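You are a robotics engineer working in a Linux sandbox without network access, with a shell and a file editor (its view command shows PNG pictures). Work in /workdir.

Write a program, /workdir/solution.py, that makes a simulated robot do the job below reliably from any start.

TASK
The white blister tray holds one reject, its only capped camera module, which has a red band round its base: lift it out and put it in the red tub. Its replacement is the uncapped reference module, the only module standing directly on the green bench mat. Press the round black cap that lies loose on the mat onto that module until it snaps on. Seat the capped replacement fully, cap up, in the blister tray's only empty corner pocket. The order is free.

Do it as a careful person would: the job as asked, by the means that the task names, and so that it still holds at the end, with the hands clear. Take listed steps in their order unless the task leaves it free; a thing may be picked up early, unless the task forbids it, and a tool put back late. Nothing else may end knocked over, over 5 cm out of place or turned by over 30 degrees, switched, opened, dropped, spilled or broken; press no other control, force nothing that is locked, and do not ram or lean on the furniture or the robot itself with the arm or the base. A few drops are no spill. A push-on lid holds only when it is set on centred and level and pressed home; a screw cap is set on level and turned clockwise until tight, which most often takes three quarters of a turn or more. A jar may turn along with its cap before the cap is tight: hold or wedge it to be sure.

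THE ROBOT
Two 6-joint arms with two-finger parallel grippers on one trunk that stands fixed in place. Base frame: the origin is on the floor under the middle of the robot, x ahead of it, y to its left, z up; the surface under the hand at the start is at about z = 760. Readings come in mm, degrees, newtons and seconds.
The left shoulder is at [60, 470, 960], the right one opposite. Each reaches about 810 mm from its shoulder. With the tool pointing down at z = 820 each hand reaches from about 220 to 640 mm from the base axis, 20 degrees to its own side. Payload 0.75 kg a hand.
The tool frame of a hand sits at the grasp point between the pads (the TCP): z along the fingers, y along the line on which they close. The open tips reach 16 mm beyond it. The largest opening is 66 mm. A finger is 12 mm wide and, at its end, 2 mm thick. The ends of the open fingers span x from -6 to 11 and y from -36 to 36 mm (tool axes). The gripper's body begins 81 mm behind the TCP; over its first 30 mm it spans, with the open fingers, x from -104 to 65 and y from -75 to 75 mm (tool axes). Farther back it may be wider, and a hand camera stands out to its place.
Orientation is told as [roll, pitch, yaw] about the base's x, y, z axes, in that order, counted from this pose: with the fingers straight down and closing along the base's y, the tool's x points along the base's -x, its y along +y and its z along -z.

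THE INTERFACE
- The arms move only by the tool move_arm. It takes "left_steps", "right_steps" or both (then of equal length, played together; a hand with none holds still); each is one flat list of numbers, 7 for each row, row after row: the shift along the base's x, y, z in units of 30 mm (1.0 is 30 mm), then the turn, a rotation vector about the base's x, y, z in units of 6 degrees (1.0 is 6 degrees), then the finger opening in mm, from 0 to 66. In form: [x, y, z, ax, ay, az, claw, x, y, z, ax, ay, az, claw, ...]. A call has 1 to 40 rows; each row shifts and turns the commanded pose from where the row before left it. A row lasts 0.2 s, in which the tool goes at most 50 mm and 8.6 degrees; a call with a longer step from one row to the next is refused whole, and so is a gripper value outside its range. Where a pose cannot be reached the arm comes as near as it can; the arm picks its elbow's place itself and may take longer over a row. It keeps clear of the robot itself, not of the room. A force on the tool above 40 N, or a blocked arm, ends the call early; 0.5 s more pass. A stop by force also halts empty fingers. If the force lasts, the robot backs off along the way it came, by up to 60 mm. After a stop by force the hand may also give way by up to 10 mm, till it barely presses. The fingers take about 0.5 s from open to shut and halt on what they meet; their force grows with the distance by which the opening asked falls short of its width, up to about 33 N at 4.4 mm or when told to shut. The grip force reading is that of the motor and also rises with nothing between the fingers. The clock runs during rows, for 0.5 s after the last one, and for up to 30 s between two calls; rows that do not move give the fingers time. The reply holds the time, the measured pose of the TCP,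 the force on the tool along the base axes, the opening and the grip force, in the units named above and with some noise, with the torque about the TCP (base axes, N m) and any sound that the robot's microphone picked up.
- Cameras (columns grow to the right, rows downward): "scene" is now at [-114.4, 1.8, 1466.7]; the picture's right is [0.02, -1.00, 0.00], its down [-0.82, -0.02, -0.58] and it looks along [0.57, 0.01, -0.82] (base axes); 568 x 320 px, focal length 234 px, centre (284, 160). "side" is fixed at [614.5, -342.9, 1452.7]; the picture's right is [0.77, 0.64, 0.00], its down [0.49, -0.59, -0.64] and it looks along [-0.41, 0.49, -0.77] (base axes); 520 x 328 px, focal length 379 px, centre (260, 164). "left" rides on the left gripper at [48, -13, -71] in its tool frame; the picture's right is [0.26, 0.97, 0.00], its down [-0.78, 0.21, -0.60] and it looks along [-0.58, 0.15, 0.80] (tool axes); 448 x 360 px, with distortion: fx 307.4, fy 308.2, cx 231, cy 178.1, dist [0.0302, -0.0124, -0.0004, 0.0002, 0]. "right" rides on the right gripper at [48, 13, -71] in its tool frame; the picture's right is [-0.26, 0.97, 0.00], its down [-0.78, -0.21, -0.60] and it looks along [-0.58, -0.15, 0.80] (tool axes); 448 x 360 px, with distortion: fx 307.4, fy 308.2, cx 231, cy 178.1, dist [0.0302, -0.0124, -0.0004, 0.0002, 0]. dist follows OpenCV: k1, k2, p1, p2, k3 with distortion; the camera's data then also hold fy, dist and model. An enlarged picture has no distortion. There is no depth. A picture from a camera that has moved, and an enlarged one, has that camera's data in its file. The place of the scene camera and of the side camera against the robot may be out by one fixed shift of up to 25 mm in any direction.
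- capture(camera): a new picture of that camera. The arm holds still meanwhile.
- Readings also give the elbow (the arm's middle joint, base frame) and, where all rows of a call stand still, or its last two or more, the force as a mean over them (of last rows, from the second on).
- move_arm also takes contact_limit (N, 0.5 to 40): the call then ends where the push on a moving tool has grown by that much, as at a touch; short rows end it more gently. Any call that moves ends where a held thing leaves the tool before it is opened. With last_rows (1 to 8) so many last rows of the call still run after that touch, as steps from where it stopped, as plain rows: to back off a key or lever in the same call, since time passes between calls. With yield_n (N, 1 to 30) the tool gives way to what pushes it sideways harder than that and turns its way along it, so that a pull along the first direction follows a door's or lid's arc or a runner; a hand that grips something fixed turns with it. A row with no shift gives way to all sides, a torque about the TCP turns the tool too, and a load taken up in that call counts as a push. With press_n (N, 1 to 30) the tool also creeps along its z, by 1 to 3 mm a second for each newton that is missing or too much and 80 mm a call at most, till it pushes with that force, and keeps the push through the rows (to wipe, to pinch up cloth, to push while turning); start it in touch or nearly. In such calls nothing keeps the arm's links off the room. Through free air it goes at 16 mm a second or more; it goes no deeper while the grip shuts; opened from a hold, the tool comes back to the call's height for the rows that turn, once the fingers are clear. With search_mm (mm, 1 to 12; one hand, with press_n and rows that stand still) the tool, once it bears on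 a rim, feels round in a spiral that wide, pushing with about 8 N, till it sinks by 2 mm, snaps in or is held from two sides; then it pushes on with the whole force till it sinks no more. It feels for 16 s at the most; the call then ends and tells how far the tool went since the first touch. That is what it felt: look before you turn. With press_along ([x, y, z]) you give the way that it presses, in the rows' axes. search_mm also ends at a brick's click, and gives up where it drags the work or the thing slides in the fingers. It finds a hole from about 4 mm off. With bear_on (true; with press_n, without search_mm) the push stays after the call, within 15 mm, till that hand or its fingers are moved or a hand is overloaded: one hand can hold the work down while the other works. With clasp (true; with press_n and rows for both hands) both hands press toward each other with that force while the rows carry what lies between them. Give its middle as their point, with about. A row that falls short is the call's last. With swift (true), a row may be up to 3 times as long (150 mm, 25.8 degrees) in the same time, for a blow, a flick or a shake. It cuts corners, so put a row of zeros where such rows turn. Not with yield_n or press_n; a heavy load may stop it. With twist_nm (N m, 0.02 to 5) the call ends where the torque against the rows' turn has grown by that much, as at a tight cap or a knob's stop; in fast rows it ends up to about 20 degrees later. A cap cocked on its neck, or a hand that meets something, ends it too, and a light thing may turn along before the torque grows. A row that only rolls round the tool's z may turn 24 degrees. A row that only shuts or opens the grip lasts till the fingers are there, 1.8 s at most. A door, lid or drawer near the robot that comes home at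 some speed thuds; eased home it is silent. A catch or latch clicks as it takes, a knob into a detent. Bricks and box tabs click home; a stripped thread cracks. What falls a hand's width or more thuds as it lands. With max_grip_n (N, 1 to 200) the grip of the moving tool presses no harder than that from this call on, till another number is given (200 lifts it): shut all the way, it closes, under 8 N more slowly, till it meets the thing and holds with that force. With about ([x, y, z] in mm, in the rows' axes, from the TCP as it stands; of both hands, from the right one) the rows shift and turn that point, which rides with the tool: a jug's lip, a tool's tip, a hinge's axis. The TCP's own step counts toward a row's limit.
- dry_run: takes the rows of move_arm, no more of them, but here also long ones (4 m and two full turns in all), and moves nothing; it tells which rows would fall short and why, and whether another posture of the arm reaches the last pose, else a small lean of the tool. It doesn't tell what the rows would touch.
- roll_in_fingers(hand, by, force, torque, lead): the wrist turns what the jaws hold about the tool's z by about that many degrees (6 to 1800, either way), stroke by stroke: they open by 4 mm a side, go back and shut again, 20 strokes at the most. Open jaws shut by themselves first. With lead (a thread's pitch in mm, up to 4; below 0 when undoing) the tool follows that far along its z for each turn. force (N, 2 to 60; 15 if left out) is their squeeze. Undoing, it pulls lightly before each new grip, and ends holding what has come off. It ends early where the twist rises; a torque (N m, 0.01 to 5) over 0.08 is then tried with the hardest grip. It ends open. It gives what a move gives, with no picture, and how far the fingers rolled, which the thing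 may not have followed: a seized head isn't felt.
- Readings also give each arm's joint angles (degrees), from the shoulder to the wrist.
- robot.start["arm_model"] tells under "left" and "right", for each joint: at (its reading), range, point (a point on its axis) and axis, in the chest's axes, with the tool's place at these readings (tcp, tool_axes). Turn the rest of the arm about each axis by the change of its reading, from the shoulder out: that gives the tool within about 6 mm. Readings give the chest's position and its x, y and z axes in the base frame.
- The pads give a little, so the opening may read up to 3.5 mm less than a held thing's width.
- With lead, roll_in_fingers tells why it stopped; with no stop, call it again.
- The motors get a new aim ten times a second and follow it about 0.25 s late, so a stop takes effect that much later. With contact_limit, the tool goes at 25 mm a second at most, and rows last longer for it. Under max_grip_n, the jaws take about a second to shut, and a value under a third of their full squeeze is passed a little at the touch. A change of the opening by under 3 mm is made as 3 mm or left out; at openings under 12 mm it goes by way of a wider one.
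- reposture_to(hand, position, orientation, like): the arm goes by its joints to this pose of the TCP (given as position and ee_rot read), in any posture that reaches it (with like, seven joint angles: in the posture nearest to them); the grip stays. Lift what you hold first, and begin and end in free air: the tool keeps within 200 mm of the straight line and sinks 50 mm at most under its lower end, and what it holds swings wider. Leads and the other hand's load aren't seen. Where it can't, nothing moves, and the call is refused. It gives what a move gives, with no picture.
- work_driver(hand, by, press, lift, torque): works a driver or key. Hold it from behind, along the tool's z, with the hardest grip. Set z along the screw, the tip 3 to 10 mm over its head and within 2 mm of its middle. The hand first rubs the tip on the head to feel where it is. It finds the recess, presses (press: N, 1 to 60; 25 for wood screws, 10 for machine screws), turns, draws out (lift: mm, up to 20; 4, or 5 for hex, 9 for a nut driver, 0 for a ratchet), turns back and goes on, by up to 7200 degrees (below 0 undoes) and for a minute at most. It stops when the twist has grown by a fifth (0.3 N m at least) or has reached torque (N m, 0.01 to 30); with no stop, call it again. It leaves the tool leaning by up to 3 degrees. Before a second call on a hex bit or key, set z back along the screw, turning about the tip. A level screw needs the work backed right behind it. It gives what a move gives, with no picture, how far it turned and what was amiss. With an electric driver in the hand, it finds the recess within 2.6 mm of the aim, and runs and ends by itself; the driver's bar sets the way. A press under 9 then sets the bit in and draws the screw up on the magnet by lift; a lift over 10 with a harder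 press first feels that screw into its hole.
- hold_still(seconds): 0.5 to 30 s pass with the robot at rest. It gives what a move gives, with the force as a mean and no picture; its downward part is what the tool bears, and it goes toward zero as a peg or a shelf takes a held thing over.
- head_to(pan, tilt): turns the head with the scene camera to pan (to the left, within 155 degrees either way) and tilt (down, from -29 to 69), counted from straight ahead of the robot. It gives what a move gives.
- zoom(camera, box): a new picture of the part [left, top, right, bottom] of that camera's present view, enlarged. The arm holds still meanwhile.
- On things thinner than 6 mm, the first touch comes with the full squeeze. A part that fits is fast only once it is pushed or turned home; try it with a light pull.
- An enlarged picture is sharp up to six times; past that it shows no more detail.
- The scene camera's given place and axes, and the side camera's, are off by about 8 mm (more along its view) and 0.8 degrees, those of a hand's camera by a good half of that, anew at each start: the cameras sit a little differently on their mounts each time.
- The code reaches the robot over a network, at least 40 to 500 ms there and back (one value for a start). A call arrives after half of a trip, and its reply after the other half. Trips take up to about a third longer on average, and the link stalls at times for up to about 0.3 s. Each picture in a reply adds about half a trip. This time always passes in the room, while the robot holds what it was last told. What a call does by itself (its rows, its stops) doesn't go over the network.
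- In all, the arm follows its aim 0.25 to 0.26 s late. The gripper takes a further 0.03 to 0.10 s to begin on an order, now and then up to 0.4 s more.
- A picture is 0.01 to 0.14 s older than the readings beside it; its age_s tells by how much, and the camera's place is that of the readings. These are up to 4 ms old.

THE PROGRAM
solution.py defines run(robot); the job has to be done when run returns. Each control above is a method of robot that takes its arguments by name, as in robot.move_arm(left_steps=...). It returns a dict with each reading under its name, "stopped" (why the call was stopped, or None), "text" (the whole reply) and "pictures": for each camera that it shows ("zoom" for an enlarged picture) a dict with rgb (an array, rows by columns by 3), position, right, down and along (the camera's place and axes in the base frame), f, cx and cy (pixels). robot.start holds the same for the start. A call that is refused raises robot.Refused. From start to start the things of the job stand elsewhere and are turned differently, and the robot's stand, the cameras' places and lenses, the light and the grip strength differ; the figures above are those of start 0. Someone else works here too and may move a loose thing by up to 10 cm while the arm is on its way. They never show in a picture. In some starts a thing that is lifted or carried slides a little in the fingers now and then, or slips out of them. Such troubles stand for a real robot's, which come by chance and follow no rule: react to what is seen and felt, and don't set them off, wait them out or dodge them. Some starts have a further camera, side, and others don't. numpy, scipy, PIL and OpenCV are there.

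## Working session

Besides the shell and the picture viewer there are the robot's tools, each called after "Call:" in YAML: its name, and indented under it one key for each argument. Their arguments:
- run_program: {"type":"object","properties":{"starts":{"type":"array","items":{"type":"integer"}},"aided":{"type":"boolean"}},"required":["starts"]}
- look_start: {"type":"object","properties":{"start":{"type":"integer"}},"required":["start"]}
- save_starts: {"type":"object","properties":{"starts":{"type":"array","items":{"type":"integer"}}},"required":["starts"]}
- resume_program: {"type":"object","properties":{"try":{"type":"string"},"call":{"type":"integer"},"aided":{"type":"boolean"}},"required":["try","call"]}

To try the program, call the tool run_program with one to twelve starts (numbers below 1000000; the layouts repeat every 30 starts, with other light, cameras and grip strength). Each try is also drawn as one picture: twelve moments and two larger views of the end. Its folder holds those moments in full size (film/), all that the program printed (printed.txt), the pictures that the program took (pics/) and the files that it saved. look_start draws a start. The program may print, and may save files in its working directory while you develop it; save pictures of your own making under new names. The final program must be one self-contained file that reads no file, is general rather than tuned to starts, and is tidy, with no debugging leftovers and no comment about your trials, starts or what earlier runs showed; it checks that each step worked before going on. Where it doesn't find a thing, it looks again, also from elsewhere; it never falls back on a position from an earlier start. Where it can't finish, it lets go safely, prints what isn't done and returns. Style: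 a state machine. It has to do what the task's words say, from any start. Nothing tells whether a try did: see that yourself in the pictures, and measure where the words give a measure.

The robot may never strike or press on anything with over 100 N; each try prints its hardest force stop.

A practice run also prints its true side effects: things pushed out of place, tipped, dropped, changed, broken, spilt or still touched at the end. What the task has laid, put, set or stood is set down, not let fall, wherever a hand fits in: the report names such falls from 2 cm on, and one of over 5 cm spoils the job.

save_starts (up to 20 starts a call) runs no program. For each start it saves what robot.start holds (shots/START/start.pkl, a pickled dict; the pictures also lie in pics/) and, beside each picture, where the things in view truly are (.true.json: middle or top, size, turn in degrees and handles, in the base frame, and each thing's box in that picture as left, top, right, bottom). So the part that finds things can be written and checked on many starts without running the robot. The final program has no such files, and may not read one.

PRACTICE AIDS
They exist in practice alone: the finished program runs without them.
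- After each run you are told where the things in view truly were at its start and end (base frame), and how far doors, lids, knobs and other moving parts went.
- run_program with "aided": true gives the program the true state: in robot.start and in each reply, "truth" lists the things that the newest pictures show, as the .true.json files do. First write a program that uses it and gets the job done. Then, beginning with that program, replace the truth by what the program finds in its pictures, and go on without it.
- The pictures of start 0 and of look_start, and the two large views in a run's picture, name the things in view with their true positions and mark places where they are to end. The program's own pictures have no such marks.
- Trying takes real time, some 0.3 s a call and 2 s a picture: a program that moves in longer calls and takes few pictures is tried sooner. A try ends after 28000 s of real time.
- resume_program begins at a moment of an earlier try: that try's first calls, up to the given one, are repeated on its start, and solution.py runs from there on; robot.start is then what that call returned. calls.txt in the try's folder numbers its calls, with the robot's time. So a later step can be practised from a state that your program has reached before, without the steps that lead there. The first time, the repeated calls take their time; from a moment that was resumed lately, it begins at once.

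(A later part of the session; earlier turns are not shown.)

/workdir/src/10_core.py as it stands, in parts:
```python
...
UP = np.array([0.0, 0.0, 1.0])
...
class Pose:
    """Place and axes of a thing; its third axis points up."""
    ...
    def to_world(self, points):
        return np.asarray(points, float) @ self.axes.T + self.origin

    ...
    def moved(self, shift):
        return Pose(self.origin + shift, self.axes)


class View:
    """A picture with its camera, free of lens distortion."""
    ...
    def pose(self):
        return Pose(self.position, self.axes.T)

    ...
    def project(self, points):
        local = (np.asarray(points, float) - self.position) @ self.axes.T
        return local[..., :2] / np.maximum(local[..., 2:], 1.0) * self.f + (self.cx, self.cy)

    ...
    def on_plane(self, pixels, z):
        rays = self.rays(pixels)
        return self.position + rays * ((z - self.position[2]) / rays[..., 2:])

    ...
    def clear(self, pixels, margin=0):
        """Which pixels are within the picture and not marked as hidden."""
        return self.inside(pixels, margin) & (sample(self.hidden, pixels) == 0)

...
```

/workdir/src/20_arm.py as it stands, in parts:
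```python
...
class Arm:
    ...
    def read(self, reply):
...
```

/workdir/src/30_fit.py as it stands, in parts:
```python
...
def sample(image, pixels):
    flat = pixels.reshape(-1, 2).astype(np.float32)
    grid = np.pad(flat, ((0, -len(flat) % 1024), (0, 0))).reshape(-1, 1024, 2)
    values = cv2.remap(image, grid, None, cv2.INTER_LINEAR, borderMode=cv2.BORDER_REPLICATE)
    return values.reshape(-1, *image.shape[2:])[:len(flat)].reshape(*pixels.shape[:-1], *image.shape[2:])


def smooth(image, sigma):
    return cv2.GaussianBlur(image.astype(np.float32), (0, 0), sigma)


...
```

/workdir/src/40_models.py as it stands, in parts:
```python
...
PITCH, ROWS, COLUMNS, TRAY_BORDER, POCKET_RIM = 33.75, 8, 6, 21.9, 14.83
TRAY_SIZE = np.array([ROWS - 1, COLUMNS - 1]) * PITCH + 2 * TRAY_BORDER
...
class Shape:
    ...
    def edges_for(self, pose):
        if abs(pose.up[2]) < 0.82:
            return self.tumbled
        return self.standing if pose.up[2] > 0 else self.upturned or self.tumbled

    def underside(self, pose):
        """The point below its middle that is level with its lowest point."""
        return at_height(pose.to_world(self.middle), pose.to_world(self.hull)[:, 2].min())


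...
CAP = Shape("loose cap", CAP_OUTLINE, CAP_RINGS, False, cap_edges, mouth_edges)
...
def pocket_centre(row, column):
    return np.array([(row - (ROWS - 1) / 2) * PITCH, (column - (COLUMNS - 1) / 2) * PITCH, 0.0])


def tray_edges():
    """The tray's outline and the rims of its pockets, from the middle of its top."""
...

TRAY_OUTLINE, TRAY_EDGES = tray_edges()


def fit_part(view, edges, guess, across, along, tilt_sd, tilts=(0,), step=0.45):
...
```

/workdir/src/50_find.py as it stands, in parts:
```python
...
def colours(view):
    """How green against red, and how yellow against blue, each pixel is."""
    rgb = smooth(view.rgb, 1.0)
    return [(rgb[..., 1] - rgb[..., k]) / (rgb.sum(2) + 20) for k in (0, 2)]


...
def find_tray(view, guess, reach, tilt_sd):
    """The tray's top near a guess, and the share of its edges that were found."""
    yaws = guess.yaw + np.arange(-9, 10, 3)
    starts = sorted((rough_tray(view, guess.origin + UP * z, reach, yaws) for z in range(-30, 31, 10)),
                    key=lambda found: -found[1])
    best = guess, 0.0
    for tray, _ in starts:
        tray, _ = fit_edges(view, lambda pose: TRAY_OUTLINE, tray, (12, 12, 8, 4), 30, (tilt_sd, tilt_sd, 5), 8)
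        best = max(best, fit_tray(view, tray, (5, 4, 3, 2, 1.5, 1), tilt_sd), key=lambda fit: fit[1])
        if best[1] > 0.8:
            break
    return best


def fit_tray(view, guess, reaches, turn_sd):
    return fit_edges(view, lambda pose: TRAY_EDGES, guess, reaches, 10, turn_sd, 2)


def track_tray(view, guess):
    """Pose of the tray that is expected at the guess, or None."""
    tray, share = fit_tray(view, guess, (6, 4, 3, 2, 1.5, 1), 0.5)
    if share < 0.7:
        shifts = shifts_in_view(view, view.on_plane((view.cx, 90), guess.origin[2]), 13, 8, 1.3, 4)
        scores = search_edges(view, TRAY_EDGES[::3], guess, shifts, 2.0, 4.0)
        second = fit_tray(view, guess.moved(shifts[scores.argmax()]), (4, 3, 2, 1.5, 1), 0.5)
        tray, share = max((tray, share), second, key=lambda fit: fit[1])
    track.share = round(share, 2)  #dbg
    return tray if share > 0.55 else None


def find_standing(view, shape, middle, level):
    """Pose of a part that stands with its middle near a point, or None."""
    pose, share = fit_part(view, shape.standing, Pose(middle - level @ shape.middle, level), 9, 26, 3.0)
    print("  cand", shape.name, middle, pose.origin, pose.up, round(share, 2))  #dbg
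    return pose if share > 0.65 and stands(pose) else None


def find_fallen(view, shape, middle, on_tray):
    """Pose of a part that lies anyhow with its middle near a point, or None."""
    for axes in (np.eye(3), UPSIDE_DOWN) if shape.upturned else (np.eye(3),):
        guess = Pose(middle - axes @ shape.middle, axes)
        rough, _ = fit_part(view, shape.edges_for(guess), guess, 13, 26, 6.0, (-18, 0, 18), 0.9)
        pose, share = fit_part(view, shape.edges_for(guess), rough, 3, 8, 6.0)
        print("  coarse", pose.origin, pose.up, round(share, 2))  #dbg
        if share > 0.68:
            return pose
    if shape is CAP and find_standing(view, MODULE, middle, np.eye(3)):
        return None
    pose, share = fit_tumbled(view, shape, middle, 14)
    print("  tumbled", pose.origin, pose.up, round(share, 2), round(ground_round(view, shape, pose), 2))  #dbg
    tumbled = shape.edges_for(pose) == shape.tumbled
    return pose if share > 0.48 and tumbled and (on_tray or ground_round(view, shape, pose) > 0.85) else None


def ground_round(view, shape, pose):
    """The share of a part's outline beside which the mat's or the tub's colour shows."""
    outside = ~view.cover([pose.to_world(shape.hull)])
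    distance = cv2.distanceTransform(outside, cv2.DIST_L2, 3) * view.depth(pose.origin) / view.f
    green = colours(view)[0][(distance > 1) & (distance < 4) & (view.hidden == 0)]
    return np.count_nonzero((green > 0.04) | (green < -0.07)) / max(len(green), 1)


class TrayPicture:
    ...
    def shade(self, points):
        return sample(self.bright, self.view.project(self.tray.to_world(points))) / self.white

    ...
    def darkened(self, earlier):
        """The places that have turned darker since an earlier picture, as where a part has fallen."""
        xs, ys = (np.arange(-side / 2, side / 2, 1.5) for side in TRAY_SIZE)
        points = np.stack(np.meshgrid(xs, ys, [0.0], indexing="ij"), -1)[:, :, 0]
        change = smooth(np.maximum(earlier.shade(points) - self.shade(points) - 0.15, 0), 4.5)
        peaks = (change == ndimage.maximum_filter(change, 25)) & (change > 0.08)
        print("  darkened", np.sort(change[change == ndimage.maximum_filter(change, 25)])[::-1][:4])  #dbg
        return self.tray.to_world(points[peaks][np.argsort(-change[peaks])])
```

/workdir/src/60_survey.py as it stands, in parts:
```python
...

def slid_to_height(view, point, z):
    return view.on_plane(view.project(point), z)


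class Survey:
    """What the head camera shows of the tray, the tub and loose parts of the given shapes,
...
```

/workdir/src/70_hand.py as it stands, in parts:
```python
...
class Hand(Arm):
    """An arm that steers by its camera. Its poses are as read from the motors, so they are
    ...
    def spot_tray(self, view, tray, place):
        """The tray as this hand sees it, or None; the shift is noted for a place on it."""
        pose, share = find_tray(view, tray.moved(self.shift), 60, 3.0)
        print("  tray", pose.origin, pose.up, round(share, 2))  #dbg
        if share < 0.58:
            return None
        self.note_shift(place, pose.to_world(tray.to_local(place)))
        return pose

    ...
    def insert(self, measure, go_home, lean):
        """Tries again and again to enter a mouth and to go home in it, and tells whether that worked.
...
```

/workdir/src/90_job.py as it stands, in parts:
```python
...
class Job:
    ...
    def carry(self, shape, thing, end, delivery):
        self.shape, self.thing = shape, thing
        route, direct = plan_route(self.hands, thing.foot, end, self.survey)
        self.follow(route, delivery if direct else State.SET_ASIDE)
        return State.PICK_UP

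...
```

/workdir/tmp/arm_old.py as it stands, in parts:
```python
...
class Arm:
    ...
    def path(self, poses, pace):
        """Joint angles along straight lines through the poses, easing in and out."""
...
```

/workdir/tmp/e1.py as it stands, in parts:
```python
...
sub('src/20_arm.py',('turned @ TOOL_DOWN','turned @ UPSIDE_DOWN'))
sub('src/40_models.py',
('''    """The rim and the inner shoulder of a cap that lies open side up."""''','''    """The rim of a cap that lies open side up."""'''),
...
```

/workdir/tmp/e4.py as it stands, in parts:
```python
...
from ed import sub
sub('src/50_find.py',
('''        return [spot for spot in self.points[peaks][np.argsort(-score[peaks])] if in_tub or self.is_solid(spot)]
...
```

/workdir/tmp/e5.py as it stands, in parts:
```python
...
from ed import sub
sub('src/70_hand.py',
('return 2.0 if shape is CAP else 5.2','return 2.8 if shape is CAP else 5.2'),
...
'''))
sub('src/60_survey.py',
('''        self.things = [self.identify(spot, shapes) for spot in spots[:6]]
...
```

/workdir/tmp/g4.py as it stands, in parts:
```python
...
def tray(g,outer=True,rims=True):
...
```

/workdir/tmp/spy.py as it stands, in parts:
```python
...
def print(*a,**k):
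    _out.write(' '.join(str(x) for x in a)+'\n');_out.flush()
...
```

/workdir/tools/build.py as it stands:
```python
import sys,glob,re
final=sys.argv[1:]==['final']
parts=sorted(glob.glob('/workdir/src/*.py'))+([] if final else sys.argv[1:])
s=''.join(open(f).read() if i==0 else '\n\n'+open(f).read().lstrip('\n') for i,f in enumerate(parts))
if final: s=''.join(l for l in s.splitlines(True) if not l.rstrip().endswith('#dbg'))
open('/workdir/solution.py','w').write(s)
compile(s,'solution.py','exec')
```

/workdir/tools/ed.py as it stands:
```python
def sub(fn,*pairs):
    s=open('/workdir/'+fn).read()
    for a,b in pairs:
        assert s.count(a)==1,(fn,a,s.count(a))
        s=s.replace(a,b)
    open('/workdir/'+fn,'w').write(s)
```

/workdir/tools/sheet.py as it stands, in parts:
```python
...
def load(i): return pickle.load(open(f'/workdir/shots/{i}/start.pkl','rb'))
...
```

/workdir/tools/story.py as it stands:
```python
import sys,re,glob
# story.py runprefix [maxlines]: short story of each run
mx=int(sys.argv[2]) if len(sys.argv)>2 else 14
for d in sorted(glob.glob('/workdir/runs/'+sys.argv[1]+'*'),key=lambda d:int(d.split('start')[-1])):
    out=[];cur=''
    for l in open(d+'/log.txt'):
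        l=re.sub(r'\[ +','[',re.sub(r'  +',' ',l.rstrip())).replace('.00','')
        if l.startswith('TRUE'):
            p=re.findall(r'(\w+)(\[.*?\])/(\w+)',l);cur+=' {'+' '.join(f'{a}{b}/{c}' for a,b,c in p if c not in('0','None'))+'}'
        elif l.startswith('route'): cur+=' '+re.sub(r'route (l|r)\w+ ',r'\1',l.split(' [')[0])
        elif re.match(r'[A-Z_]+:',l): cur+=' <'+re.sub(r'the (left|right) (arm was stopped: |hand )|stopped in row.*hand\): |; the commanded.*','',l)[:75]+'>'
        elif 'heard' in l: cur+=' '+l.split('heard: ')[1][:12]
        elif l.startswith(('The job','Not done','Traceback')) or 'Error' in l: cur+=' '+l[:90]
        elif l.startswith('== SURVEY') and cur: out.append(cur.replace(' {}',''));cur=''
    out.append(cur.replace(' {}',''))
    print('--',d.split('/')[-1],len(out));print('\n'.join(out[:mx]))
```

View /workdir/tmp/a.png

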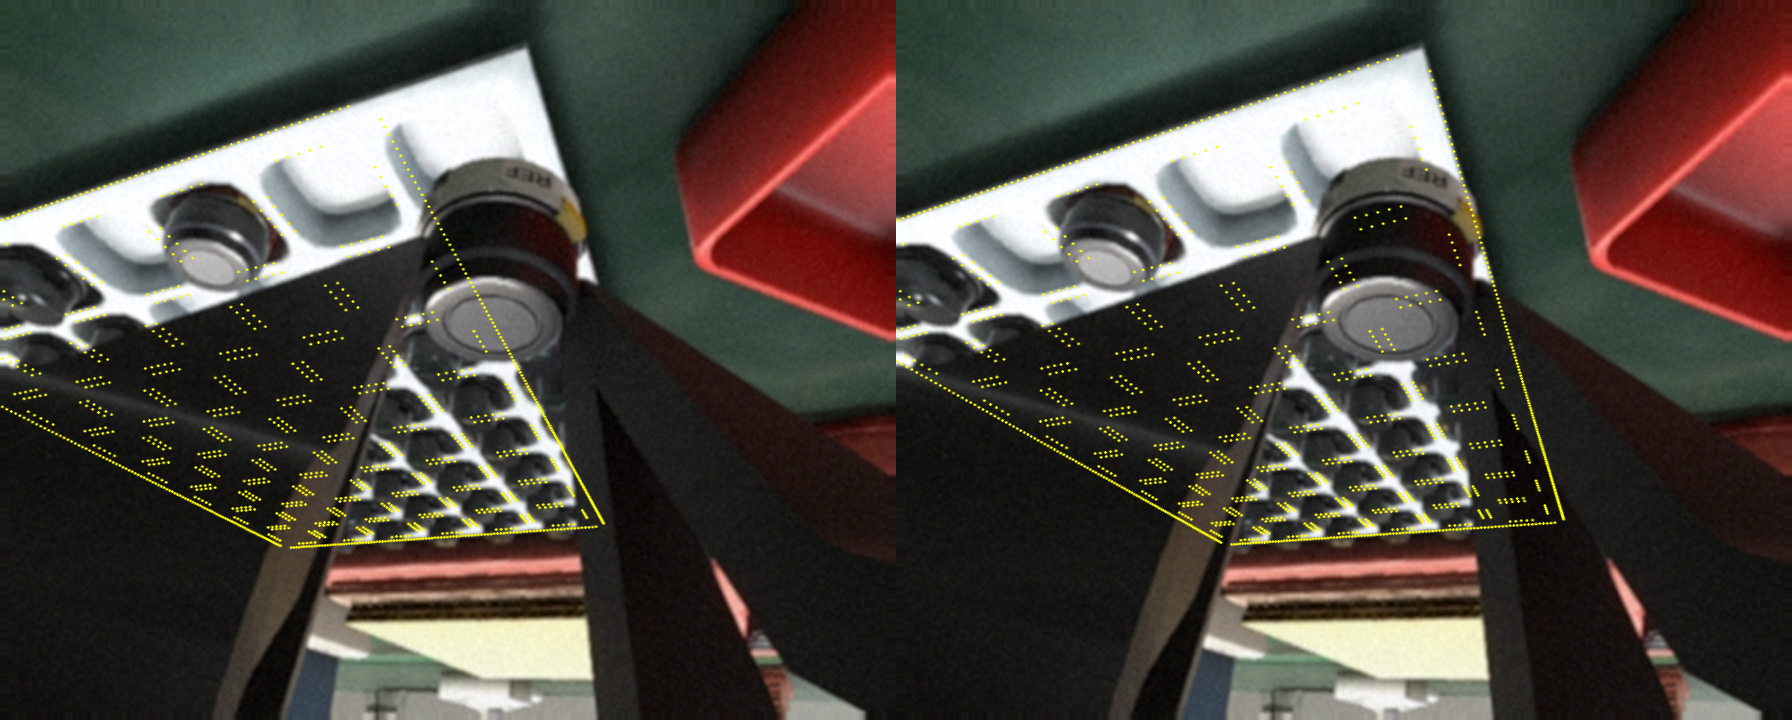

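```bash
cd /workdir && cat > tmp/e6.py <<'EOF'
import sys; sys.path.insert(0,'tools')
from ed import sub
sub('src/40_models.py',
('''TRAY_OUTLINE, TRAY_EDGES = tray_edges()
''','''TRAY_OUTLINE, TRAY_EDGES = tray_edges()
TRAY_GRID = np.stack(np.meshgrid(*(np.arange(-side / 2, side / 2, 1.5) for side in TRAY_SIZE), [0.0], indexing="ij"), -1)[:, :, 0]
'''))
sub('src/50_find.py',
('''        if best[1] > 0.8:
            break
    return best

''','''        if best[1] > 0.8:
            break
    return fit_tray(view, recounted(view, best[0]), (3, 2, 1.5, 1), tilt_sd)


def recounted(view, tray):
    """The pockets repeat, so a fit may be off by one. Shifts it to cover the most white and the least mat."""
    (green, yellow), bright = colours(view), smooth(view.rgb.mean(2), 1.0)

    def under(pose, image):
        pixels = view.project(pose.to_world(TRAY_GRID[::2, ::2]))
        return sample(image, pixels)[view.clear(pixels)]

    white = (bright > 0.6 * under(tray, bright).max(initial=0)) & (np.abs(green) < 0.04) & (np.abs(yellow) < 0.1)
    votes = white.astype(np.float32) - (green > 0.04)
    shifted = [tray.carry(Pose((x, y, 0))) for x, y in itertools.product((0, -PITCH, PITCH), repeat=2)]
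    recounted.scores = [int(under(pose, votes).sum()) for pose in shifted]  #dbg
    return max(shifted, key=lambda pose: under(pose, votes).sum())

'''),
('''        xs, ys = (np.arange(-side / 2, side / 2, 1.5) for side in TRAY_SIZE)
        points = np.stack(np.meshgrid(xs, ys, [0.0], indexing="ij"), -1)[:, :, 0]
        change = smooth(np.maximum(earlier.shade(points) - self.shade(points) - 0.15, 0), 4.5)
''','''        change = smooth(np.maximum(earlier.shade(TRAY_GRID) - self.shade(TRAY_GRID) - 0.15, 0), 4.5)
'''),
('to_world(points[peaks][np.argsort(-change[peaks])])','to_world(TRAY_GRID[peaks][np.argsort(-change[peaks])])'),
('''    print("  tumbled", pose.origin, pose.up, round(share, 2), round(ground_round(view, shape, pose), 2))  #dbg
    tumbled = shape.edges_for(pose) == shape.tumbled
    return pose if share > 0.48 and tumbled and (on_tray or ground_round(view, shape, pose) > 0.85) else None
''','''    print("  tumbled", pose.origin, pose.up, round(share, 2), round(ground_round(view, shape, pose), 2))  #dbg
    if share < 0.48 or shape.edges_for(pose) != shape.tumbled:
        return None
    if on_tray:
        return pose
    if shape is CAP and share + ground_round(view, shape, pose) / 2 < 1.0:
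        return None
    too_low = max(0.0, middle[2] - 16 - shape.underside(pose)[2])       # its size tells its distance poorly
    return Pose(slid_to_height(view, pose.origin, pose.origin[2] + too_low), pose.axes)
'''),
('''def find_standing(''','''def slid_to_height(view, point, z):
    return view.on_plane(view.project(point), z)


def find_standing('''))
sub('src/60_survey.py',('''def slid_to_height(view, point, z):
    return view.on_plane(view.project(point), z)


''',''))
sub('src/70_hand.py',('''        print("  tray", pose.origin, pose.up, round(share, 2))  #dbg''','''        print("  tray", pose.origin, pose.up, recounted.scores, round(share, 2))  #dbg'''))
EOF
python3 tmp/e6.py; cat > tmp/q2.py <<'EOF'
exec(open('/workdir/tools/dev.py').read())
import builtins
print_=builtins.print;print=lambda*a:None
for run in sorted(glob.glob('runs/02[0238]_*')):
    m,T,data=pickle.load(open(run+'/data.pkl','rb'))
    idx=[k for k,d in enumerate(data) if d['tag'].startswith('SEAT') and not data[k-1]['tag'].startswith('SEAT')][:2]
    for i in idx:
        t=[t for t in data[i]['truth'] if t['name']=='fourth end pocket']
        if not t or data[i]['pic'].get('dist') is None: continue
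        v=View(data[i]['pic']);c=np.array(t[0]['top'])+UP*10
        dark=(smooth(v.rgb.max(2),1)<50).astype(np.uint8)
        g=Pose(c-pocket_centre(0,5))
        p,s=find_tray(v,g,60,3.0)
        p2=recounted(v,p);sc=recounted.scores
        back=[round(np.linalg.norm(recounted(v,p.carry(Pose((x,y,0)))).origin-p.origin)) for x,y in ((PITCH,0),(-PITCH,0),(0,PITCH),(0,-PITCH))]
        print_(run[5:],i,(p.to_world(pocket_centre(0,5))-c).round(),round(s,2),sc[0],sc[0]-max(sc[1:]),back)
EOF
python3 tmp/q2.py
```

```text
023_start0 36 [-2.  2. -0.] 0.36 546 69 [0, 0, 0, 0]
023_start12 48 [-5.  1.  3.] 0.39 680 70 [0, 0, 0, 0]
023_start13 79 [-2.  2. -6.] 0.34 629 86 [0, 0, 0, 0]
028_start3 76 [ 1. -2.  3.] 0.41 710 255 [0, 0, 0, 0]
028_start3 97 [-4.  5.  4.] 0.39 618 43 [0, 0, 0, 0]
028_start5 90 [  4.  10. -23.] 0.17 718 70 [0, 0, 0, 0]
028_start7 61 [ 12.  32. -33.] 0.18 1061 98 [0, 0, 0, 0]
028_start8 60 [-0.  4.  7.] 0.38 900 90 [0, 0, 0, 0]
028_start8 191 [ 31.  -4. -41.] 0.23 1200 53 [0, 0, 0, 0]
```

```bash
cd /workdir && sed -i 's/bright > 0.6 \* under/bright > 0.42 * under/' src/50_find.py && python3 tmp/q2.py | cut -d']' -f2 | tr '\n' ';'; cat >> tmp/spy.py <<'EOF'
_sp=Hand.spot_tray
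def _spot(self,view,tray,place):
    g=tray.moved(self.shift);self.robot.log[-1]['tray']=(np.packbits(view.hidden>0),g.origin,g.axes)
    return _sp(self,view,tray,place)
Hand.spot_tray=_spot
EOF
python3 tools/build.py tmp/spy.py
```

```text
 0.36 735 69 [0, 0, 0, 0; 0.39 891 88 [0, 0, 0, 0; 0.34 995 117 [0, 0, 0, 0; 0.41 1211 321 [0, 0, 0, 0; 0.39 790 69 [0, 0, 0, 0; 0.17 990 122 [0, 0, 0, 0; 0.18 1370 105 [0, 0, 0, 0; 0.38 1406 138 [0, 0, 0, 0; 0.23 1825 57 [0, 0, 0, 0;
```

Call:
run_program:
  starts: [31,32,34,36,38,40,41,44,45,47]
  aided: true

```text
start 31: the program ran to its end; ended at 188 s after 163 calls; force stops 0; side effects: none; picture: runs/029_start31/film.png
truly, at the start (base frame, mm): red-banded reject module middle [382.0, -103.0, 771.0], turned -90.0 degrees; reject tub middle [298.0, 120.0, 777.0], turned 64.0 degrees; reference module middle [443.0, 91.0, 770.0], turned -164.0 degrees; fourth end pocket top [382.0, -36.0, 761.0], turned 90.0 degrees; round cap middle [382.0, -103.0, 778.0], turned -90.0 degrees; camera module middle [382.0, -170.0, 771.0], turned 90.0 degrees; camera module middle [450.0, -70.0, 771.0], turned 90.0 degrees; camera module middle [450.0, -104.0, 771.0], turned 88.0 degrees; camera module middle [449.0, -36.0, 771.0], turned 91.0 degrees; camera module middle [416.0, -171.0, 771.0], turned 88.0 degrees; camera module middle [449.0, -137.0, 771.0], turned 98.0 degrees; camera module middle [381.0, -204.0, 771.0], turned 89.0 degrees; camera module middle [450.0, -171.0, 771.0], turned 93.0 degrees; camera module middle [484.0, -69.0, 771.0], turned 90.0 degrees; camera module middle [483.0, -104.0, 771.0], turned 95.0 degrees; camera module middle [416.0, -204.0, 771.0], turned 85.0 degrees
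truly, at the end (base frame, mm): red-banded reject module middle [299.0, 120.0, 774.0], turned -62.0 degrees; reject tub middle [298.0, 120.0, 777.0], turned 64.0 degrees; reference module middle [385.0, -40.0, 771.0], turned -178.0 degrees; fourth end pocket top [384.0, -40.0, 761.0], turned 90.0 degrees; camera module middle [385.0, -208.0, 771.0], turned 89.0 degrees; camera module middle [419.0, -208.0, 771.0], turned 86.0 degrees; camera module middle [385.0, -174.0, 771.0], turned 90.0 degrees; round cap middle [299.0, 120.0, 781.0], turned -62.0 degrees; camera module middle [453.0, -208.0, 771.0], turned 97.0 degrees; camera module middle [419.0, -174.0, 771.0], turned 88.0 degrees; camera module middle [453.0, -174.0, 771.0], turned 94.0 degrees; camera module middle [487.0, -207.0, 771.0], turned 86.0 degrees; camera module middle [452.0, -140.0, 771.0], turned 99.0 degrees; camera module middle [487.0, -174.0, 771.0], turned 90.0 degrees; camera module middle [520.0, -207.0, 771.0], turned 91.0 degrees; camera module middle [486.0, -140.0, 771.0], turned 98.0 degrees

start 32: the program ran to its end; ended at 167 s after 148 calls; force stops 0; side effects: none; picture: runs/029_start32/film.png
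truly, at the start (base frame, mm): red-banded reject module middle [482.0, -203.0, 771.0], turned -90.0 degrees; reject tub middle [369.0, -6.0, 777.0], turned 95.0 degrees; reference module middle [496.0, 7.0, 770.0], turned 145.0 degrees; fourth end pocket top [482.0, -136.0, 761.0], turned 90.0 degrees; round cap middle [520.0, 80.0, 766.0], turned -90.0 degrees; round cap middle [482.0, -203.0, 778.0], turned -90.0 degrees; camera module middle [549.0, -136.0, 771.0], turned 91.0 degrees; camera module middle [482.0, -270.0, 771.0], turned 90.0 degrees; camera module middle [481.0, -305.0, 771.0], turned 89.0 degrees; camera module middle [516.0, -271.0, 771.0], turned 88.0 degrees; camera module middle [583.0, -136.0, 771.0], turned 89.0 degrees; camera module middle [550.0, -170.0, 771.0], turned 90.0 degrees; camera module middle [516.0, -304.0, 771.0], turned 85.0 degrees; camera module middle [549.0, -237.0, 771.0], turned 98.0 degrees; camera module middle [550.0, -271.0, 771.0], turned 93.0 degrees; camera module middle [550.0, -204.0, 771.0], turned 88.0 degrees
truly, at the end (base frame, mm): red-banded reject module middle [369.0, -9.0, 774.0], turned -60.0 degrees; reject tub middle [369.0, -6.0, 777.0], turned 95.0 degrees; reference module middle [485.0, -134.0, 771.0], turned 93.0 degrees; fourth end pocket top [484.0, -135.0, 761.0], turned 90.0 degrees; camera module middle [482.0, -304.0, 771.0], turned 88.0 degrees; camera module middle [483.0, -269.0, 771.0], turned 90.0 degrees; camera module middle [517.0, -304.0, 771.0], turned 85.0 degrees; camera module middle [517.0, -270.0, 771.0], turned 88.0 degrees; camera module middle [551.0, -304.0, 771.0], turned 96.0 degrees; camera module middle [551.0, -270.0, 771.0], turned 93.0 degrees; camera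 module middle [550.0, -236.0, 771.0], turned 98.0 degrees; round cap middle [485.0, -134.0, 778.0], turned -176.0 degrees; camera module middle [584.0, -304.0, 771.0], turned 86.0 degrees; camera module middle [551.0, -203.0, 771.0], turned 88.0 degrees; camera module middle [585.0, -270.0, 771.0], turned 89.0 degrees; camera module middle [584.0, -237.0, 771.0], turned 97.0 degrees

start 34: the program ran to its end; ended at 253 s after 207 calls; force stops 0; side effects: none; picture: runs/029_start34/film.png
truly, at the start (base frame, mm): red-banded reject module middle [382.0, -103.0, 771.0], turned -90.0 degrees; reject tub middle [354.0, 84.0, 777.0], turned 145.0 degrees; reference module middle [488.0, 40.0, 770.0], turned -142.0 degrees; fourth end pocket top [382.0, -36.0, 761.0], turned 90.0 degrees; round cap middle [382.0, -103.0, 778.0], turned -90.0 degrees; camera module middle [382.0, -170.0, 771.0], turned 90.0 degrees; camera module middle [416.0, -171.0, 771.0], turned 88.0 degrees; camera module middle [381.0, -205.0, 771.0], turned 89.0 degrees; camera module middle [450.0, -104.0, 771.0], turned 88.0 degrees; camera module middle [449.0, -137.0, 771.0], turned 98.0 degrees; camera module middle [450.0, -70.0, 771.0], turned 90.0 degrees; camera module middle [416.0, -204.0, 771.0], turned 85.0 degrees; camera module middle [450.0, -171.0, 771.0], turned 93.0 degrees; camera module middle [449.0, -36.0, 771.0], turned 91.0 degrees; round cap middle [420.0, 180.0, 766.0], turned -90.0 degrees; camera module middle [483.0, -104.0, 771.0], turned 95.0 degrees
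truly, at the end (base frame, mm): red-banded reject module middle [360.0, 82.0, 774.0], turned -77.0 degrees; reject tub middle [354.0, 84.0, 777.0], turned 145.0 degrees; reference module middle [380.0, -34.0, 771.0], turned -159.0 degrees; fourth end pocket top [382.0, -35.0, 761.0], turned 90.0 degrees; camera module middle [381.0, -204.0, 771.0], turned 89.0 degrees; camera module middle [415.0, -204.0, 771.0], turned 85.0 degrees; camera module middle [381.0, -170.0, 771.0], turned 90.0 degrees; camera module middle [449.0, -204.0, 771.0], turned 97.0 degrees; camera module middle [415.0, -170.0, 771.0], turned 88.0 degrees; camera module middle [449.0, -170.0, 771.0], turned 93.0 degrees; camera module middle [483.0, -204.0, 771.0], turned 86.0 degrees; round cap middle [360.0, 82.0, 781.0], turned -77.0 degrees; camera module middle [483.0, -170.0, 771.0], turned 90.0 degrees; camera module middle [449.0, -136.0, 771.0], turned 98.0 degrees; camera module middle [516.0, -204.0, 771.0], turned 91.0 degrees; camera module middle [482.0, -137.0, 771.0], turned 98.0 degrees

start 36: the program ran to its end; ended at 159 s after 164 calls; force stops 0; side effects: none; picture: runs/029_start36/film.png
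truly, at the start (base frame, mm): red-banded reject module middle [432.0, -153.0, 771.0], turned -90.0 degrees; reject tub middle [362.0, 100.0, 777.0], turned -96.0 degrees; reference module middle [481.0, 178.0, 770.0], turned 30.0 degrees; fourth end pocket top [432.0, -86.0, 761.0], turned 90.0 degrees; round cap middle [432.0, -153.0, 778.0], turned -90.0 degrees; round cap middle [470.0, 130.0, 766.0], turned -90.0 degrees; camera module middle [432.0, -220.0, 771.0], turned 90.0 degrees; camera module middle [431.0, -255.0, 771.0], turned 89.0 degrees; camera module middle [466.0, -221.0, 771.0], turned 88.0 degrees; camera module middle [499.0, -86.0, 771.0], turned 91.0 degrees; camera module middle [500.0, -120.0, 771.0], turned 90.0 degrees; camera module middle [500.0, -154.0, 771.0], turned 88.0 degrees; camera module middle [499.0, -187.0, 771.0], turned 98.0 degrees; camera module middle [466.0, -254.0, 771.0], turned 85.0 degrees; camera module middle [500.0, -221.0, 771.0], turned 93.0 degrees; camera module middle [533.0, -86.0, 771.0], turned 89.0 degrees
truly, at the end (base frame, mm): red-banded reject module middle [364.0, 95.0, 774.0], turned -40.0 degrees; reject tub middle [362.0, 100.0, 777.0], turned -96.0 degrees; reference module middle [433.0, -86.0, 771.0], turned 28.0 degrees; fourth end pocket top [432.0, -86.0, 761.0], turned 90.0 degrees; camera module middle [432.0, -255.0, 771.0], turned 89.0 degrees; camera module middle [432.0, -220.0, 771.0], turned 90.0 degrees; camera module middle [466.0, -255.0, 771.0], turned 85.0 degrees; camera module middle [466.0, -221.0, 771.0], turned 88.0 degrees; camera module middle [500.0, -255.0, 771.0], turned 97.0 degrees; camera module middle [500.0, -221.0, 771.0], turned 93.0 degrees; round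 cap middle [364.0, 95.0, 781.0], turned -40.0 degrees; camera module middle [534.0, -254.0, 771.0], turned 86.0 degrees; camera module middle [499.0, -187.0, 771.0], turned 98.0 degrees; camera module middle [534.0, -221.0, 771.0], turned 90.0 degrees; camera module middle [500.0, -154.0, 771.0], turned 88.0 degrees; round cap middle [433.0, -86.0, 778.0], turned -104.0 degrees

start 38: the program ran to its end; ended at 195 s after 177 calls; force stops 0; side effects: none; picture: runs/029_start38/film.png
truly, at the start (base frame, mm): red-banded reject module middle [432.0, -53.0, 771.0], turned -90.0 degrees; reject tub middle [372.0, 141.0, 777.0], turned 43.0 degrees; reference module middle [520.0, 179.0, 770.0], turned -123.0 degrees; fourth end pocket top [432.0, 14.0, 761.0], turned 90.0 degrees; round cap middle [432.0, -53.0, 778.0], turned -90.0 degrees; camera module middle [432.0, -120.0, 771.0], turned 90.0 degrees; camera module middle [431.0, -155.0, 771.0], turned 89.0 degrees; camera module middle [466.0, -121.0, 771.0], turned 88.0 degrees; camera module middle [500.0, -54.0, 771.0], turned 88.0 degrees; camera module middle [466.0, -154.0, 771.0], turned 85.0 degrees; camera module middle [499.0, -87.0, 771.0], turned 98.0 degrees; camera module middle [500.0, -20.0, 771.0], turned 90.0 degrees; round cap middle [470.0, 230.0, 766.0], turned -90.0 degrees; camera module middle [500.0, -121.0, 771.0], turned 93.0 degrees; camera module middle [499.0, 14.0, 771.0], turned 91.0 degrees; camera module middle [500.0, -155.0, 771.0], turned 97.0 degrees
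truly, at the end (base frame, mm): red-banded reject module middle [371.0, 134.0, 774.0], turned -87.0 degrees; reject tub middle [372.0, 141.0, 777.0], turned 43.0 degrees; reference module middle [435.0, 11.0, 771.0], turned -145.0 degrees; fourth end pocket top [433.0, 13.0, 761.0], turned 90.0 degrees; round cap middle [371.0, 134.0, 781.0], turned -87.0 degrees; camera module middle [433.0, -156.0, 771.0], turned 89.0 degrees; camera module middle [467.0, -156.0, 771.0], turned 86.0 degrees; camera module middle [433.0, -122.0, 771.0], turned 90.0 degrees; camera module middle [467.0, -122.0, 771.0], turned 88.0 degrees; camera module middle [501.0, -156.0, 771.0], turned 97.0 degrees; camera module middle [501.0, -122.0, 771.0], turned 93.0 degrees; camera module middle [535.0, -156.0, 771.0], turned 86.0 degrees; camera module middle [501.0, -88.0, 771.0], turned 98.0 degrees; camera module middle [535.0, -122.0, 771.0], turned 90.0 degrees

start 40: the program ran to its end; ended at 186 s after 167 calls; force stops 0; side effects: none; picture: runs/029_start40/film.png
truly, at the start (base frame, mm): red-banded reject module middle [382.0, -103.0, 771.0], turned -90.0 degrees; reject tub middle [335.0, 94.0, 777.0], turned -175.0 degrees; reference module middle [469.0, 133.0, 770.0], turned -152.0 degrees; fourth end pocket top [382.0, -36.0, 761.0], turned 90.0 degrees; round cap middle [382.0, -103.0, 778.0], turned -90.0 degrees; camera module middle [382.0, -170.0, 771.0], turned 90.0 degrees; camera module middle [416.0, -171.0, 771.0], turned 88.0 degrees; camera module middle [381.0, -205.0, 771.0], turned 89.0 degrees; camera module middle [416.0, -204.0, 771.0], turned 85.0 degrees; round cap middle [420.0, 180.0, 766.0], turned -90.0 degrees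; camera module middle [450.0, -171.0, 771.0], turned 93.0 degrees; camera module middle [449.0, -137.0, 771.0], turned 98.0 degrees; camera module middle [450.0, -205.0, 771.0], turned 97.0 degrees; camera module middle [450.0, -104.0, 771.0], turned 88.0 degrees; camera module middle [484.0, -171.0, 771.0], turned 90.0 degrees; camera module middle [483.0, -137.0, 771.0], turned 98.0 degrees
truly, at the end (base frame, mm): red-banded reject module middle [337.0, 93.0, 774.0], turned -43.0 degrees; reject tub middle [335.0, 94.0, 777.0], turned -175.0 degrees; reference module middle [383.0, -39.0, 771.0], turned -174.0 degrees; fourth end pocket top [382.0, -38.0, 761.0], turned 90.0 degrees; camera module middle [382.0, -207.0, 771.0], turned 89.0 degrees; camera module middle [417.0, -206.0, 771.0], turned 86.0 degrees; camera module middle [382.0, -172.0, 771.0], turned 90.0 degrees; camera module middle [451.0, -206.0, 771.0], turned 97.0 degrees; camera module middle [417.0, -173.0, 771.0], turned 88.0 degrees; round cap middle [337.0, 93.0, 781.0], turned -43.0 degrees; camera module middle [450.0, -173.0, 771.0], turned 93.0 degrees; camera module middle [484.0, -206.0, 771.0], turned 86.0 degrees; camera module middle [450.0, -139.0, 771.0], turned 99.0 degrees; camera module middle [484.0, -172.0, 771.0], turned 90.0 degrees; camera module middle [518.0, -206.0, 771.0], turned 91.0 degrees; camera module middle [483.0, -139.0, 771.0], turned 98.0 degrees

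start 41: the program ran to its end; ended at 145 s after 146 calls; force stops 0; side effects: none; picture: runs/029_start41/film.png
truly, at the start (base frame, mm): red-banded reject module middle [382.0, -103.0, 771.0], turned -90.0 degrees; reject tub middle [368.0, 49.0, 777.0], turned 84.0 degrees; reference module middle [297.0, 163.0, 770.0], turned 65.0 degrees; fourth end pocket top [382.0, -36.0, 761.0], turned 90.0 degrees; round cap middle [382.0, -103.0, 778.0], turned -90.0 degrees; camera module middle [450.0, -70.0, 771.0], turned 90.0 degrees; camera module middle [449.0, -36.0, 771.0], turned 91.0 degrees; camera module middle [450.0, -104.0, 771.0], turned 88.0 degrees; camera module middle [382.0, -170.0, 771.0], turned 90.0 degrees; camera module middle [449.0, -137.0, 771.0], turned 98.0 degrees; camera module middle [416.0, -171.0, 771.0], turned 88.0 degrees; camera module middle [484.0, -69.0, 771.0], turned 90.0 degrees; camera module middle [483.0, -36.0, 771.0], turned 89.0 degrees; camera module middle [483.0, -104.0, 771.0], turned 95.0 degrees; camera module middle [381.0, -204.0, 771.0], turned 89.0 degrees; camera module middle [450.0, -171.0, 771.0], turned 93.0 degrees
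truly, at the end (base frame, mm): red-banded reject module middle [368.0, 47.0, 774.0], turned -75.0 degrees; reject tub middle [368.0, 49.0, 777.0], turned 84.0 degrees; reference module middle [384.0, -39.0, 771.0], turned 76.0 degrees; fourth end pocket top [383.0, -37.0, 761.0], turned 90.0 degrees; camera module middle [382.0, -206.0, 771.0], turned 89.0 degrees; camera module middle [417.0, -206.0, 771.0], turned 86.0 degrees; camera module middle [382.0, -172.0, 771.0], turned 90.0 degrees; camera module middle [451.0, -206.0, 771.0], turned 97.0 degrees; camera module middle [417.0, -172.0, 771.0], turned 88.0 degrees; camera module middle [451.0, -172.0, 771.0], turned 93.0 degrees; camera module middle [484.0, -205.0, 771.0], turned 86.0 degrees; camera module middle [484.0, -172.0, 771.0], turned 90.0 degrees; camera module middle [450.0, -138.0, 771.0], turned 98.0 degrees; camera module middle [518.0, -206.0, 771.0], turned 91.0 degrees; camera module middle [484.0, -138.0, 771.0], turned 98.0 degrees; camera module middle [518.0, -172.0, 771.0], turned 95.0 degrees

start 44: the program ran to its end; ended at 203 s after 184 calls; force stops 0; side effects: none; picture: runs/029_start44/film.png
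truly, at the start (base frame, mm): red-banded reject module middle [432.0, -203.0, 771.0], turned -90.0 degrees; reject tub middle [340.0, 25.0, 777.0], turned 96.0 degrees; reference module middle [399.0, 130.0, 770.0], turned 165.0 degrees; fourth end pocket top [432.0, -136.0, 761.0], turned 90.0 degrees; round cap middle [470.0, 80.0, 766.0], turned -90.0 degrees; round cap middle [432.0, -203.0, 778.0], turned -90.0 degrees; camera module middle [432.0, -270.0, 771.0], turned 90.0 degrees; camera module middle [499.0, -136.0, 771.0], turned 91.0 degrees; camera module middle [431.0, -305.0, 771.0], turned 89.0 degrees; camera module middle [466.0, -271.0, 771.0], turned 88.0 degrees; camera module middle [500.0, -204.0, 771.0], turned 88.0 degrees; camera module middle [500.0, -170.0, 771.0], turned 90.0 degrees; camera module middle [466.0, -304.0, 771.0], turned 85.0 degrees; camera module middle [499.0, -237.0, 771.0], turned 98.0 degrees; camera module middle [533.0, -136.0, 771.0], turned 89.0 degrees; camera module middle [500.0, -271.0, 771.0], turned 93.0 degrees
truly, at the end (base frame, mm): red-banded reject module middle [344.0, 23.0, 774.0], turned -53.0 degrees; reject tub middle [340.0, 25.0, 777.0], turned 96.0 degrees; reference module middle [435.0, -132.0, 771.0], turned 156.0 degrees; fourth end pocket top [434.0, -133.0, 761.0], turned 89.0 degrees; camera module middle [432.0, -301.0, 771.0], turned 88.0 degrees; camera module middle [432.0, -267.0, 771.0], turned 89.0 degrees; camera module middle [466.0, -302.0, 771.0], turned 85.0 degrees; camera module middle [467.0, -268.0, 771.0], turned 87.0 degrees; camera module middle [500.0, -302.0, 771.0], turned 96.0 degrees; camera module middle [500.0, -268.0, 771.0], turned 93.0 degrees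; camera module middle [500.0, -234.0, 771.0], turned 98.0 degrees; camera module middle [534.0, -302.0, 771.0], turned 85.0 degrees; round cap middle [435.0, -132.0, 778.0], turned -92.0 degrees; camera module middle [534.0, -269.0, 771.0], turned 89.0 degrees; camera module middle [501.0, -201.0, 771.0], turned 88.0 degrees; camera module middle [534.0, -235.0, 771.0], turned 97.0 degrees

start 45: the program ran to its end; ended at 208 s after 188 calls; force stops 0; side effects: none; picture: runs/029_start45/film.png
truly, at the start (base frame, mm): red-banded reject module middle [382.0, -203.0, 771.0], turned -90.0 degrees; reject tub middle [322.0, 69.0, 777.0], turned -77.0 degrees; reference module middle [466.0, -35.0, 770.0], turned 21.0 degrees; fourth end pocket top [382.0, -136.0, 761.0], turned 90.0 degrees; round cap middle [420.0, 80.0, 766.0], turned -90.0 degrees; camera module middle [449.0, -136.0, 771.0], turned 91.0 degrees; round cap middle [382.0, -203.0, 778.0], turned -90.0 degrees; camera module middle [483.0, -136.0, 771.0], turned 89.0 degrees; round cap middle [614.0, -16.0, 785.0], turned -150.0 degrees; camera module middle [450.0, -170.0, 771.0], turned 90.0 degrees; camera module middle [614.0, -16.0, 778.0], turned -150.0 degrees; camera module middle [517.0, -136.0, 771.0], turned 85.0 degrees; round cap middle [607.0, -51.0, 785.0], turned 80.0 degrees; camera module middle [607.0, -51.0, 778.0], turned 80.0 degrees; camera module middle [484.0, -169.0, 771.0], turned 90.0 degrees; camera module middle [382.0, -270.0, 771.0], turned 90.0 degrees
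truly, at the end (base frame, mm): reject tub middle [322.0, 69.0, 777.0], turned -77.0 degrees; reference module middle [384.0, -134.0, 771.0], turned 27.0 degrees; fourth end pocket top [383.0, -135.0, 761.0], turned 90.0 degrees; camera module middle [382.0, -304.0, 771.0], turned 89.0 degrees; camera module middle [382.0, -269.0, 771.0], turned 90.0 degrees; camera module middle [416.0, -304.0, 771.0], turned 85.0 degrees; camera module middle [416.0, -270.0, 771.0], turned 88.0 degrees; camera module middle [450.0, -304.0, 771.0], turned 97.0 degrees; camera module middle [450.0, -270.0, 771.0], turned 93.0 degrees; camera module middle [484.0, -304.0, 771.0], turned 86.0 degrees; camera module middle [450.0, -236.0, 771.0], turned 98.0 degrees; camera module middle [484.0, -270.0, 771.0], turned 89.0 degrees; camera module middle [450.0, -203.0, 771.0], turned 88.0 degrees; round cap middle [384.0, -134.0, 778.0], turned -133.0 degrees; camera module middle [483.0, -236.0, 771.0], turned 97.0 degrees; camera module middle [517.0, -304.0, 771.0], turned 91.0 degrees

start 47: the program ran to its end; ended at 245 s after 188 calls; force stops 0; side effects: none; picture: runs/029_start47/film.png
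truly, at the start (base frame, mm): red-banded reject module middle [382.0, -203.0, 771.0], turned -90.0 degrees; reject tub middle [289.0, -5.0, 777.0], turned -111.0 degrees; reference module middle [432.0, -56.0, 770.0], turned 175.0 degrees; fourth end pocket top [382.0, -136.0, 761.0], turned 90.0 degrees; round cap middle [420.0, 80.0, 766.0], turned -90.0 degrees; round cap middle [382.0, -203.0, 778.0], turned -90.0 degrees; camera module middle [382.0, -270.0, 771.0], turned 90.0 degrees; camera module middle [416.0, -271.0, 771.0], turned 88.0 degrees; camera module middle [381.0, -305.0, 771.0], turned 89.0 degrees; camera module middle [449.0, -237.0, 771.0], turned 98.0 degrees; camera module middle [416.0, -304.0, 771.0], turned 85.0 degrees; camera module middle [450.0, -204.0, 771.0], turned 88.0 degrees; camera module middle [450.0, -271.0, 771.0], turned 93.0 degrees; camera module middle [450.0, -170.0, 771.0], turned 90.0 degrees; camera module middle [450.0, -305.0, 771.0], turned 97.0 degrees; camera module middle [483.0, -237.0, 771.0], turned 98.0 degrees
truly, at the end (base frame, mm): red-banded reject module middle [289.0, -7.0, 774.0], turned -74.0 degrees; reject tub middle [289.0, -5.0, 777.0], turned -111.0 degrees; reference module middle [386.0, -131.0, 771.0], turned -174.0 degrees; fourth end pocket top [385.0, -132.0, 761.0], turned 89.0 degrees; camera module middle [382.0, -300.0, 771.0], turned 88.0 degrees; camera module middle [383.0, -266.0, 771.0], turned 89.0 degrees; camera module middle [416.0, -301.0, 771.0], turned 85.0 degrees; camera module middle [417.0, -267.0, 771.0], turned 87.0 degrees; camera module middle [450.0, -302.0, 771.0], turned 96.0 degrees; camera module middle [451.0, -268.0, 771.0], turned 92.0 degrees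; camera module middle [484.0, -302.0, 771.0], turned 85.0 degrees; camera module middle [451.0, -234.0, 771.0], turned 97.0 degrees; camera module middle [485.0, -268.0, 771.0], turned 89.0 degrees; camera module middle [452.0, -200.0, 771.0], turned 87.0 degrees; camera module middle [484.0, -234.0, 771.0], turned 97.0 degrees; round cap middle [386.0, -131.0, 778.0], turned -90.0 degrees
```

```bash
cd /workdir; python3 tools/story.py 029 14; wc -l src/*
```

```text
-- 029_start31 4
 l0.1 PRESS_CAP snap
 l0.1 SEAT
 r2.0 DISCARD
 The job is done.
-- 029_start32 4
 l1.7 PRESS_CAP snap
 r3.1 SEAT
 r0.8 DISCARD
 The job is done.
-- 029_start34 5
 l0.2 PRESS_CAP snap
 l0.2 SEAT <PICK_UP: the capped module is not seen in the left hand> <RECOVER: the held thing left the tool>
 l0.2 SEAT
 r2.1 DISCARD
 The job is done.
-- 029_start36 4
 l1.2 PRESS_CAP snap
 l1.5 SEAT
 r3.0 DISCARD
 The job is done.
-- 029_start38 5
 l0.1 PRESS_CAP snap
 l0.0 SEAT
 l3.4 DISCARD <PICK_UP: the held thing left the tool>
 l3.4 DISCARD
 The job is done.
-- 029_start40 4
 l0.1 PRESS_CAP snap
 l0.1 SEAT
 r4.7 DISCARD
 The job is done.
-- 029_start41 4
 l0.0 PRESS_CAP snap
 l1.7 SEAT
 r1.5 DISCARD
 The job is done.
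-- 029_start44 5
 l0.0 PRESS_CAP snap
 l0.6 SET_ASIDE
 r0.4 SEAT
 r1.0 DISCARD
 The job is done.
-- 029_start45 5
 l1.1 SET_ASIDE
 r0.0 PRESS_CAP snap
 r0.0 SEAT
 r0.9 DISCARD
 The job is done.
-- 029_start47 5
 l0.0 SET_ASIDE
 r0.2 PRESS_CAP snap
 r0.0 SEAT
 r0.7 DISCARD
 The job is done.
  182 src/10_core.py
  173 src/20_arm.py
  160 src/30_fit.py
  232 src/40_models.py
  208 src/50_find.py
  124 src/60_survey.py
  376 src/70_hand.py
  132 src/80_plan.py
  290 src/90_job.py
 1877 total
```

```bash
cd /workdir; ls runs/029_start45 runs/029_start45/film; cat runs/029_start45/printed.txt | tail -20
```

```text
runs/029_start45:
calls.txt
data.pkl
film
film.png
log.txt
pics
printed.txt
solution.py

runs/029_start45/film:
00_0s.png
01_17s.png
02_36s.png
03_54s.png
04_72s.png
05_90s.png
06_108s.png
07_125s.png
08_148s.png
09_165s.png
10_195s.png
11_208s.png
```

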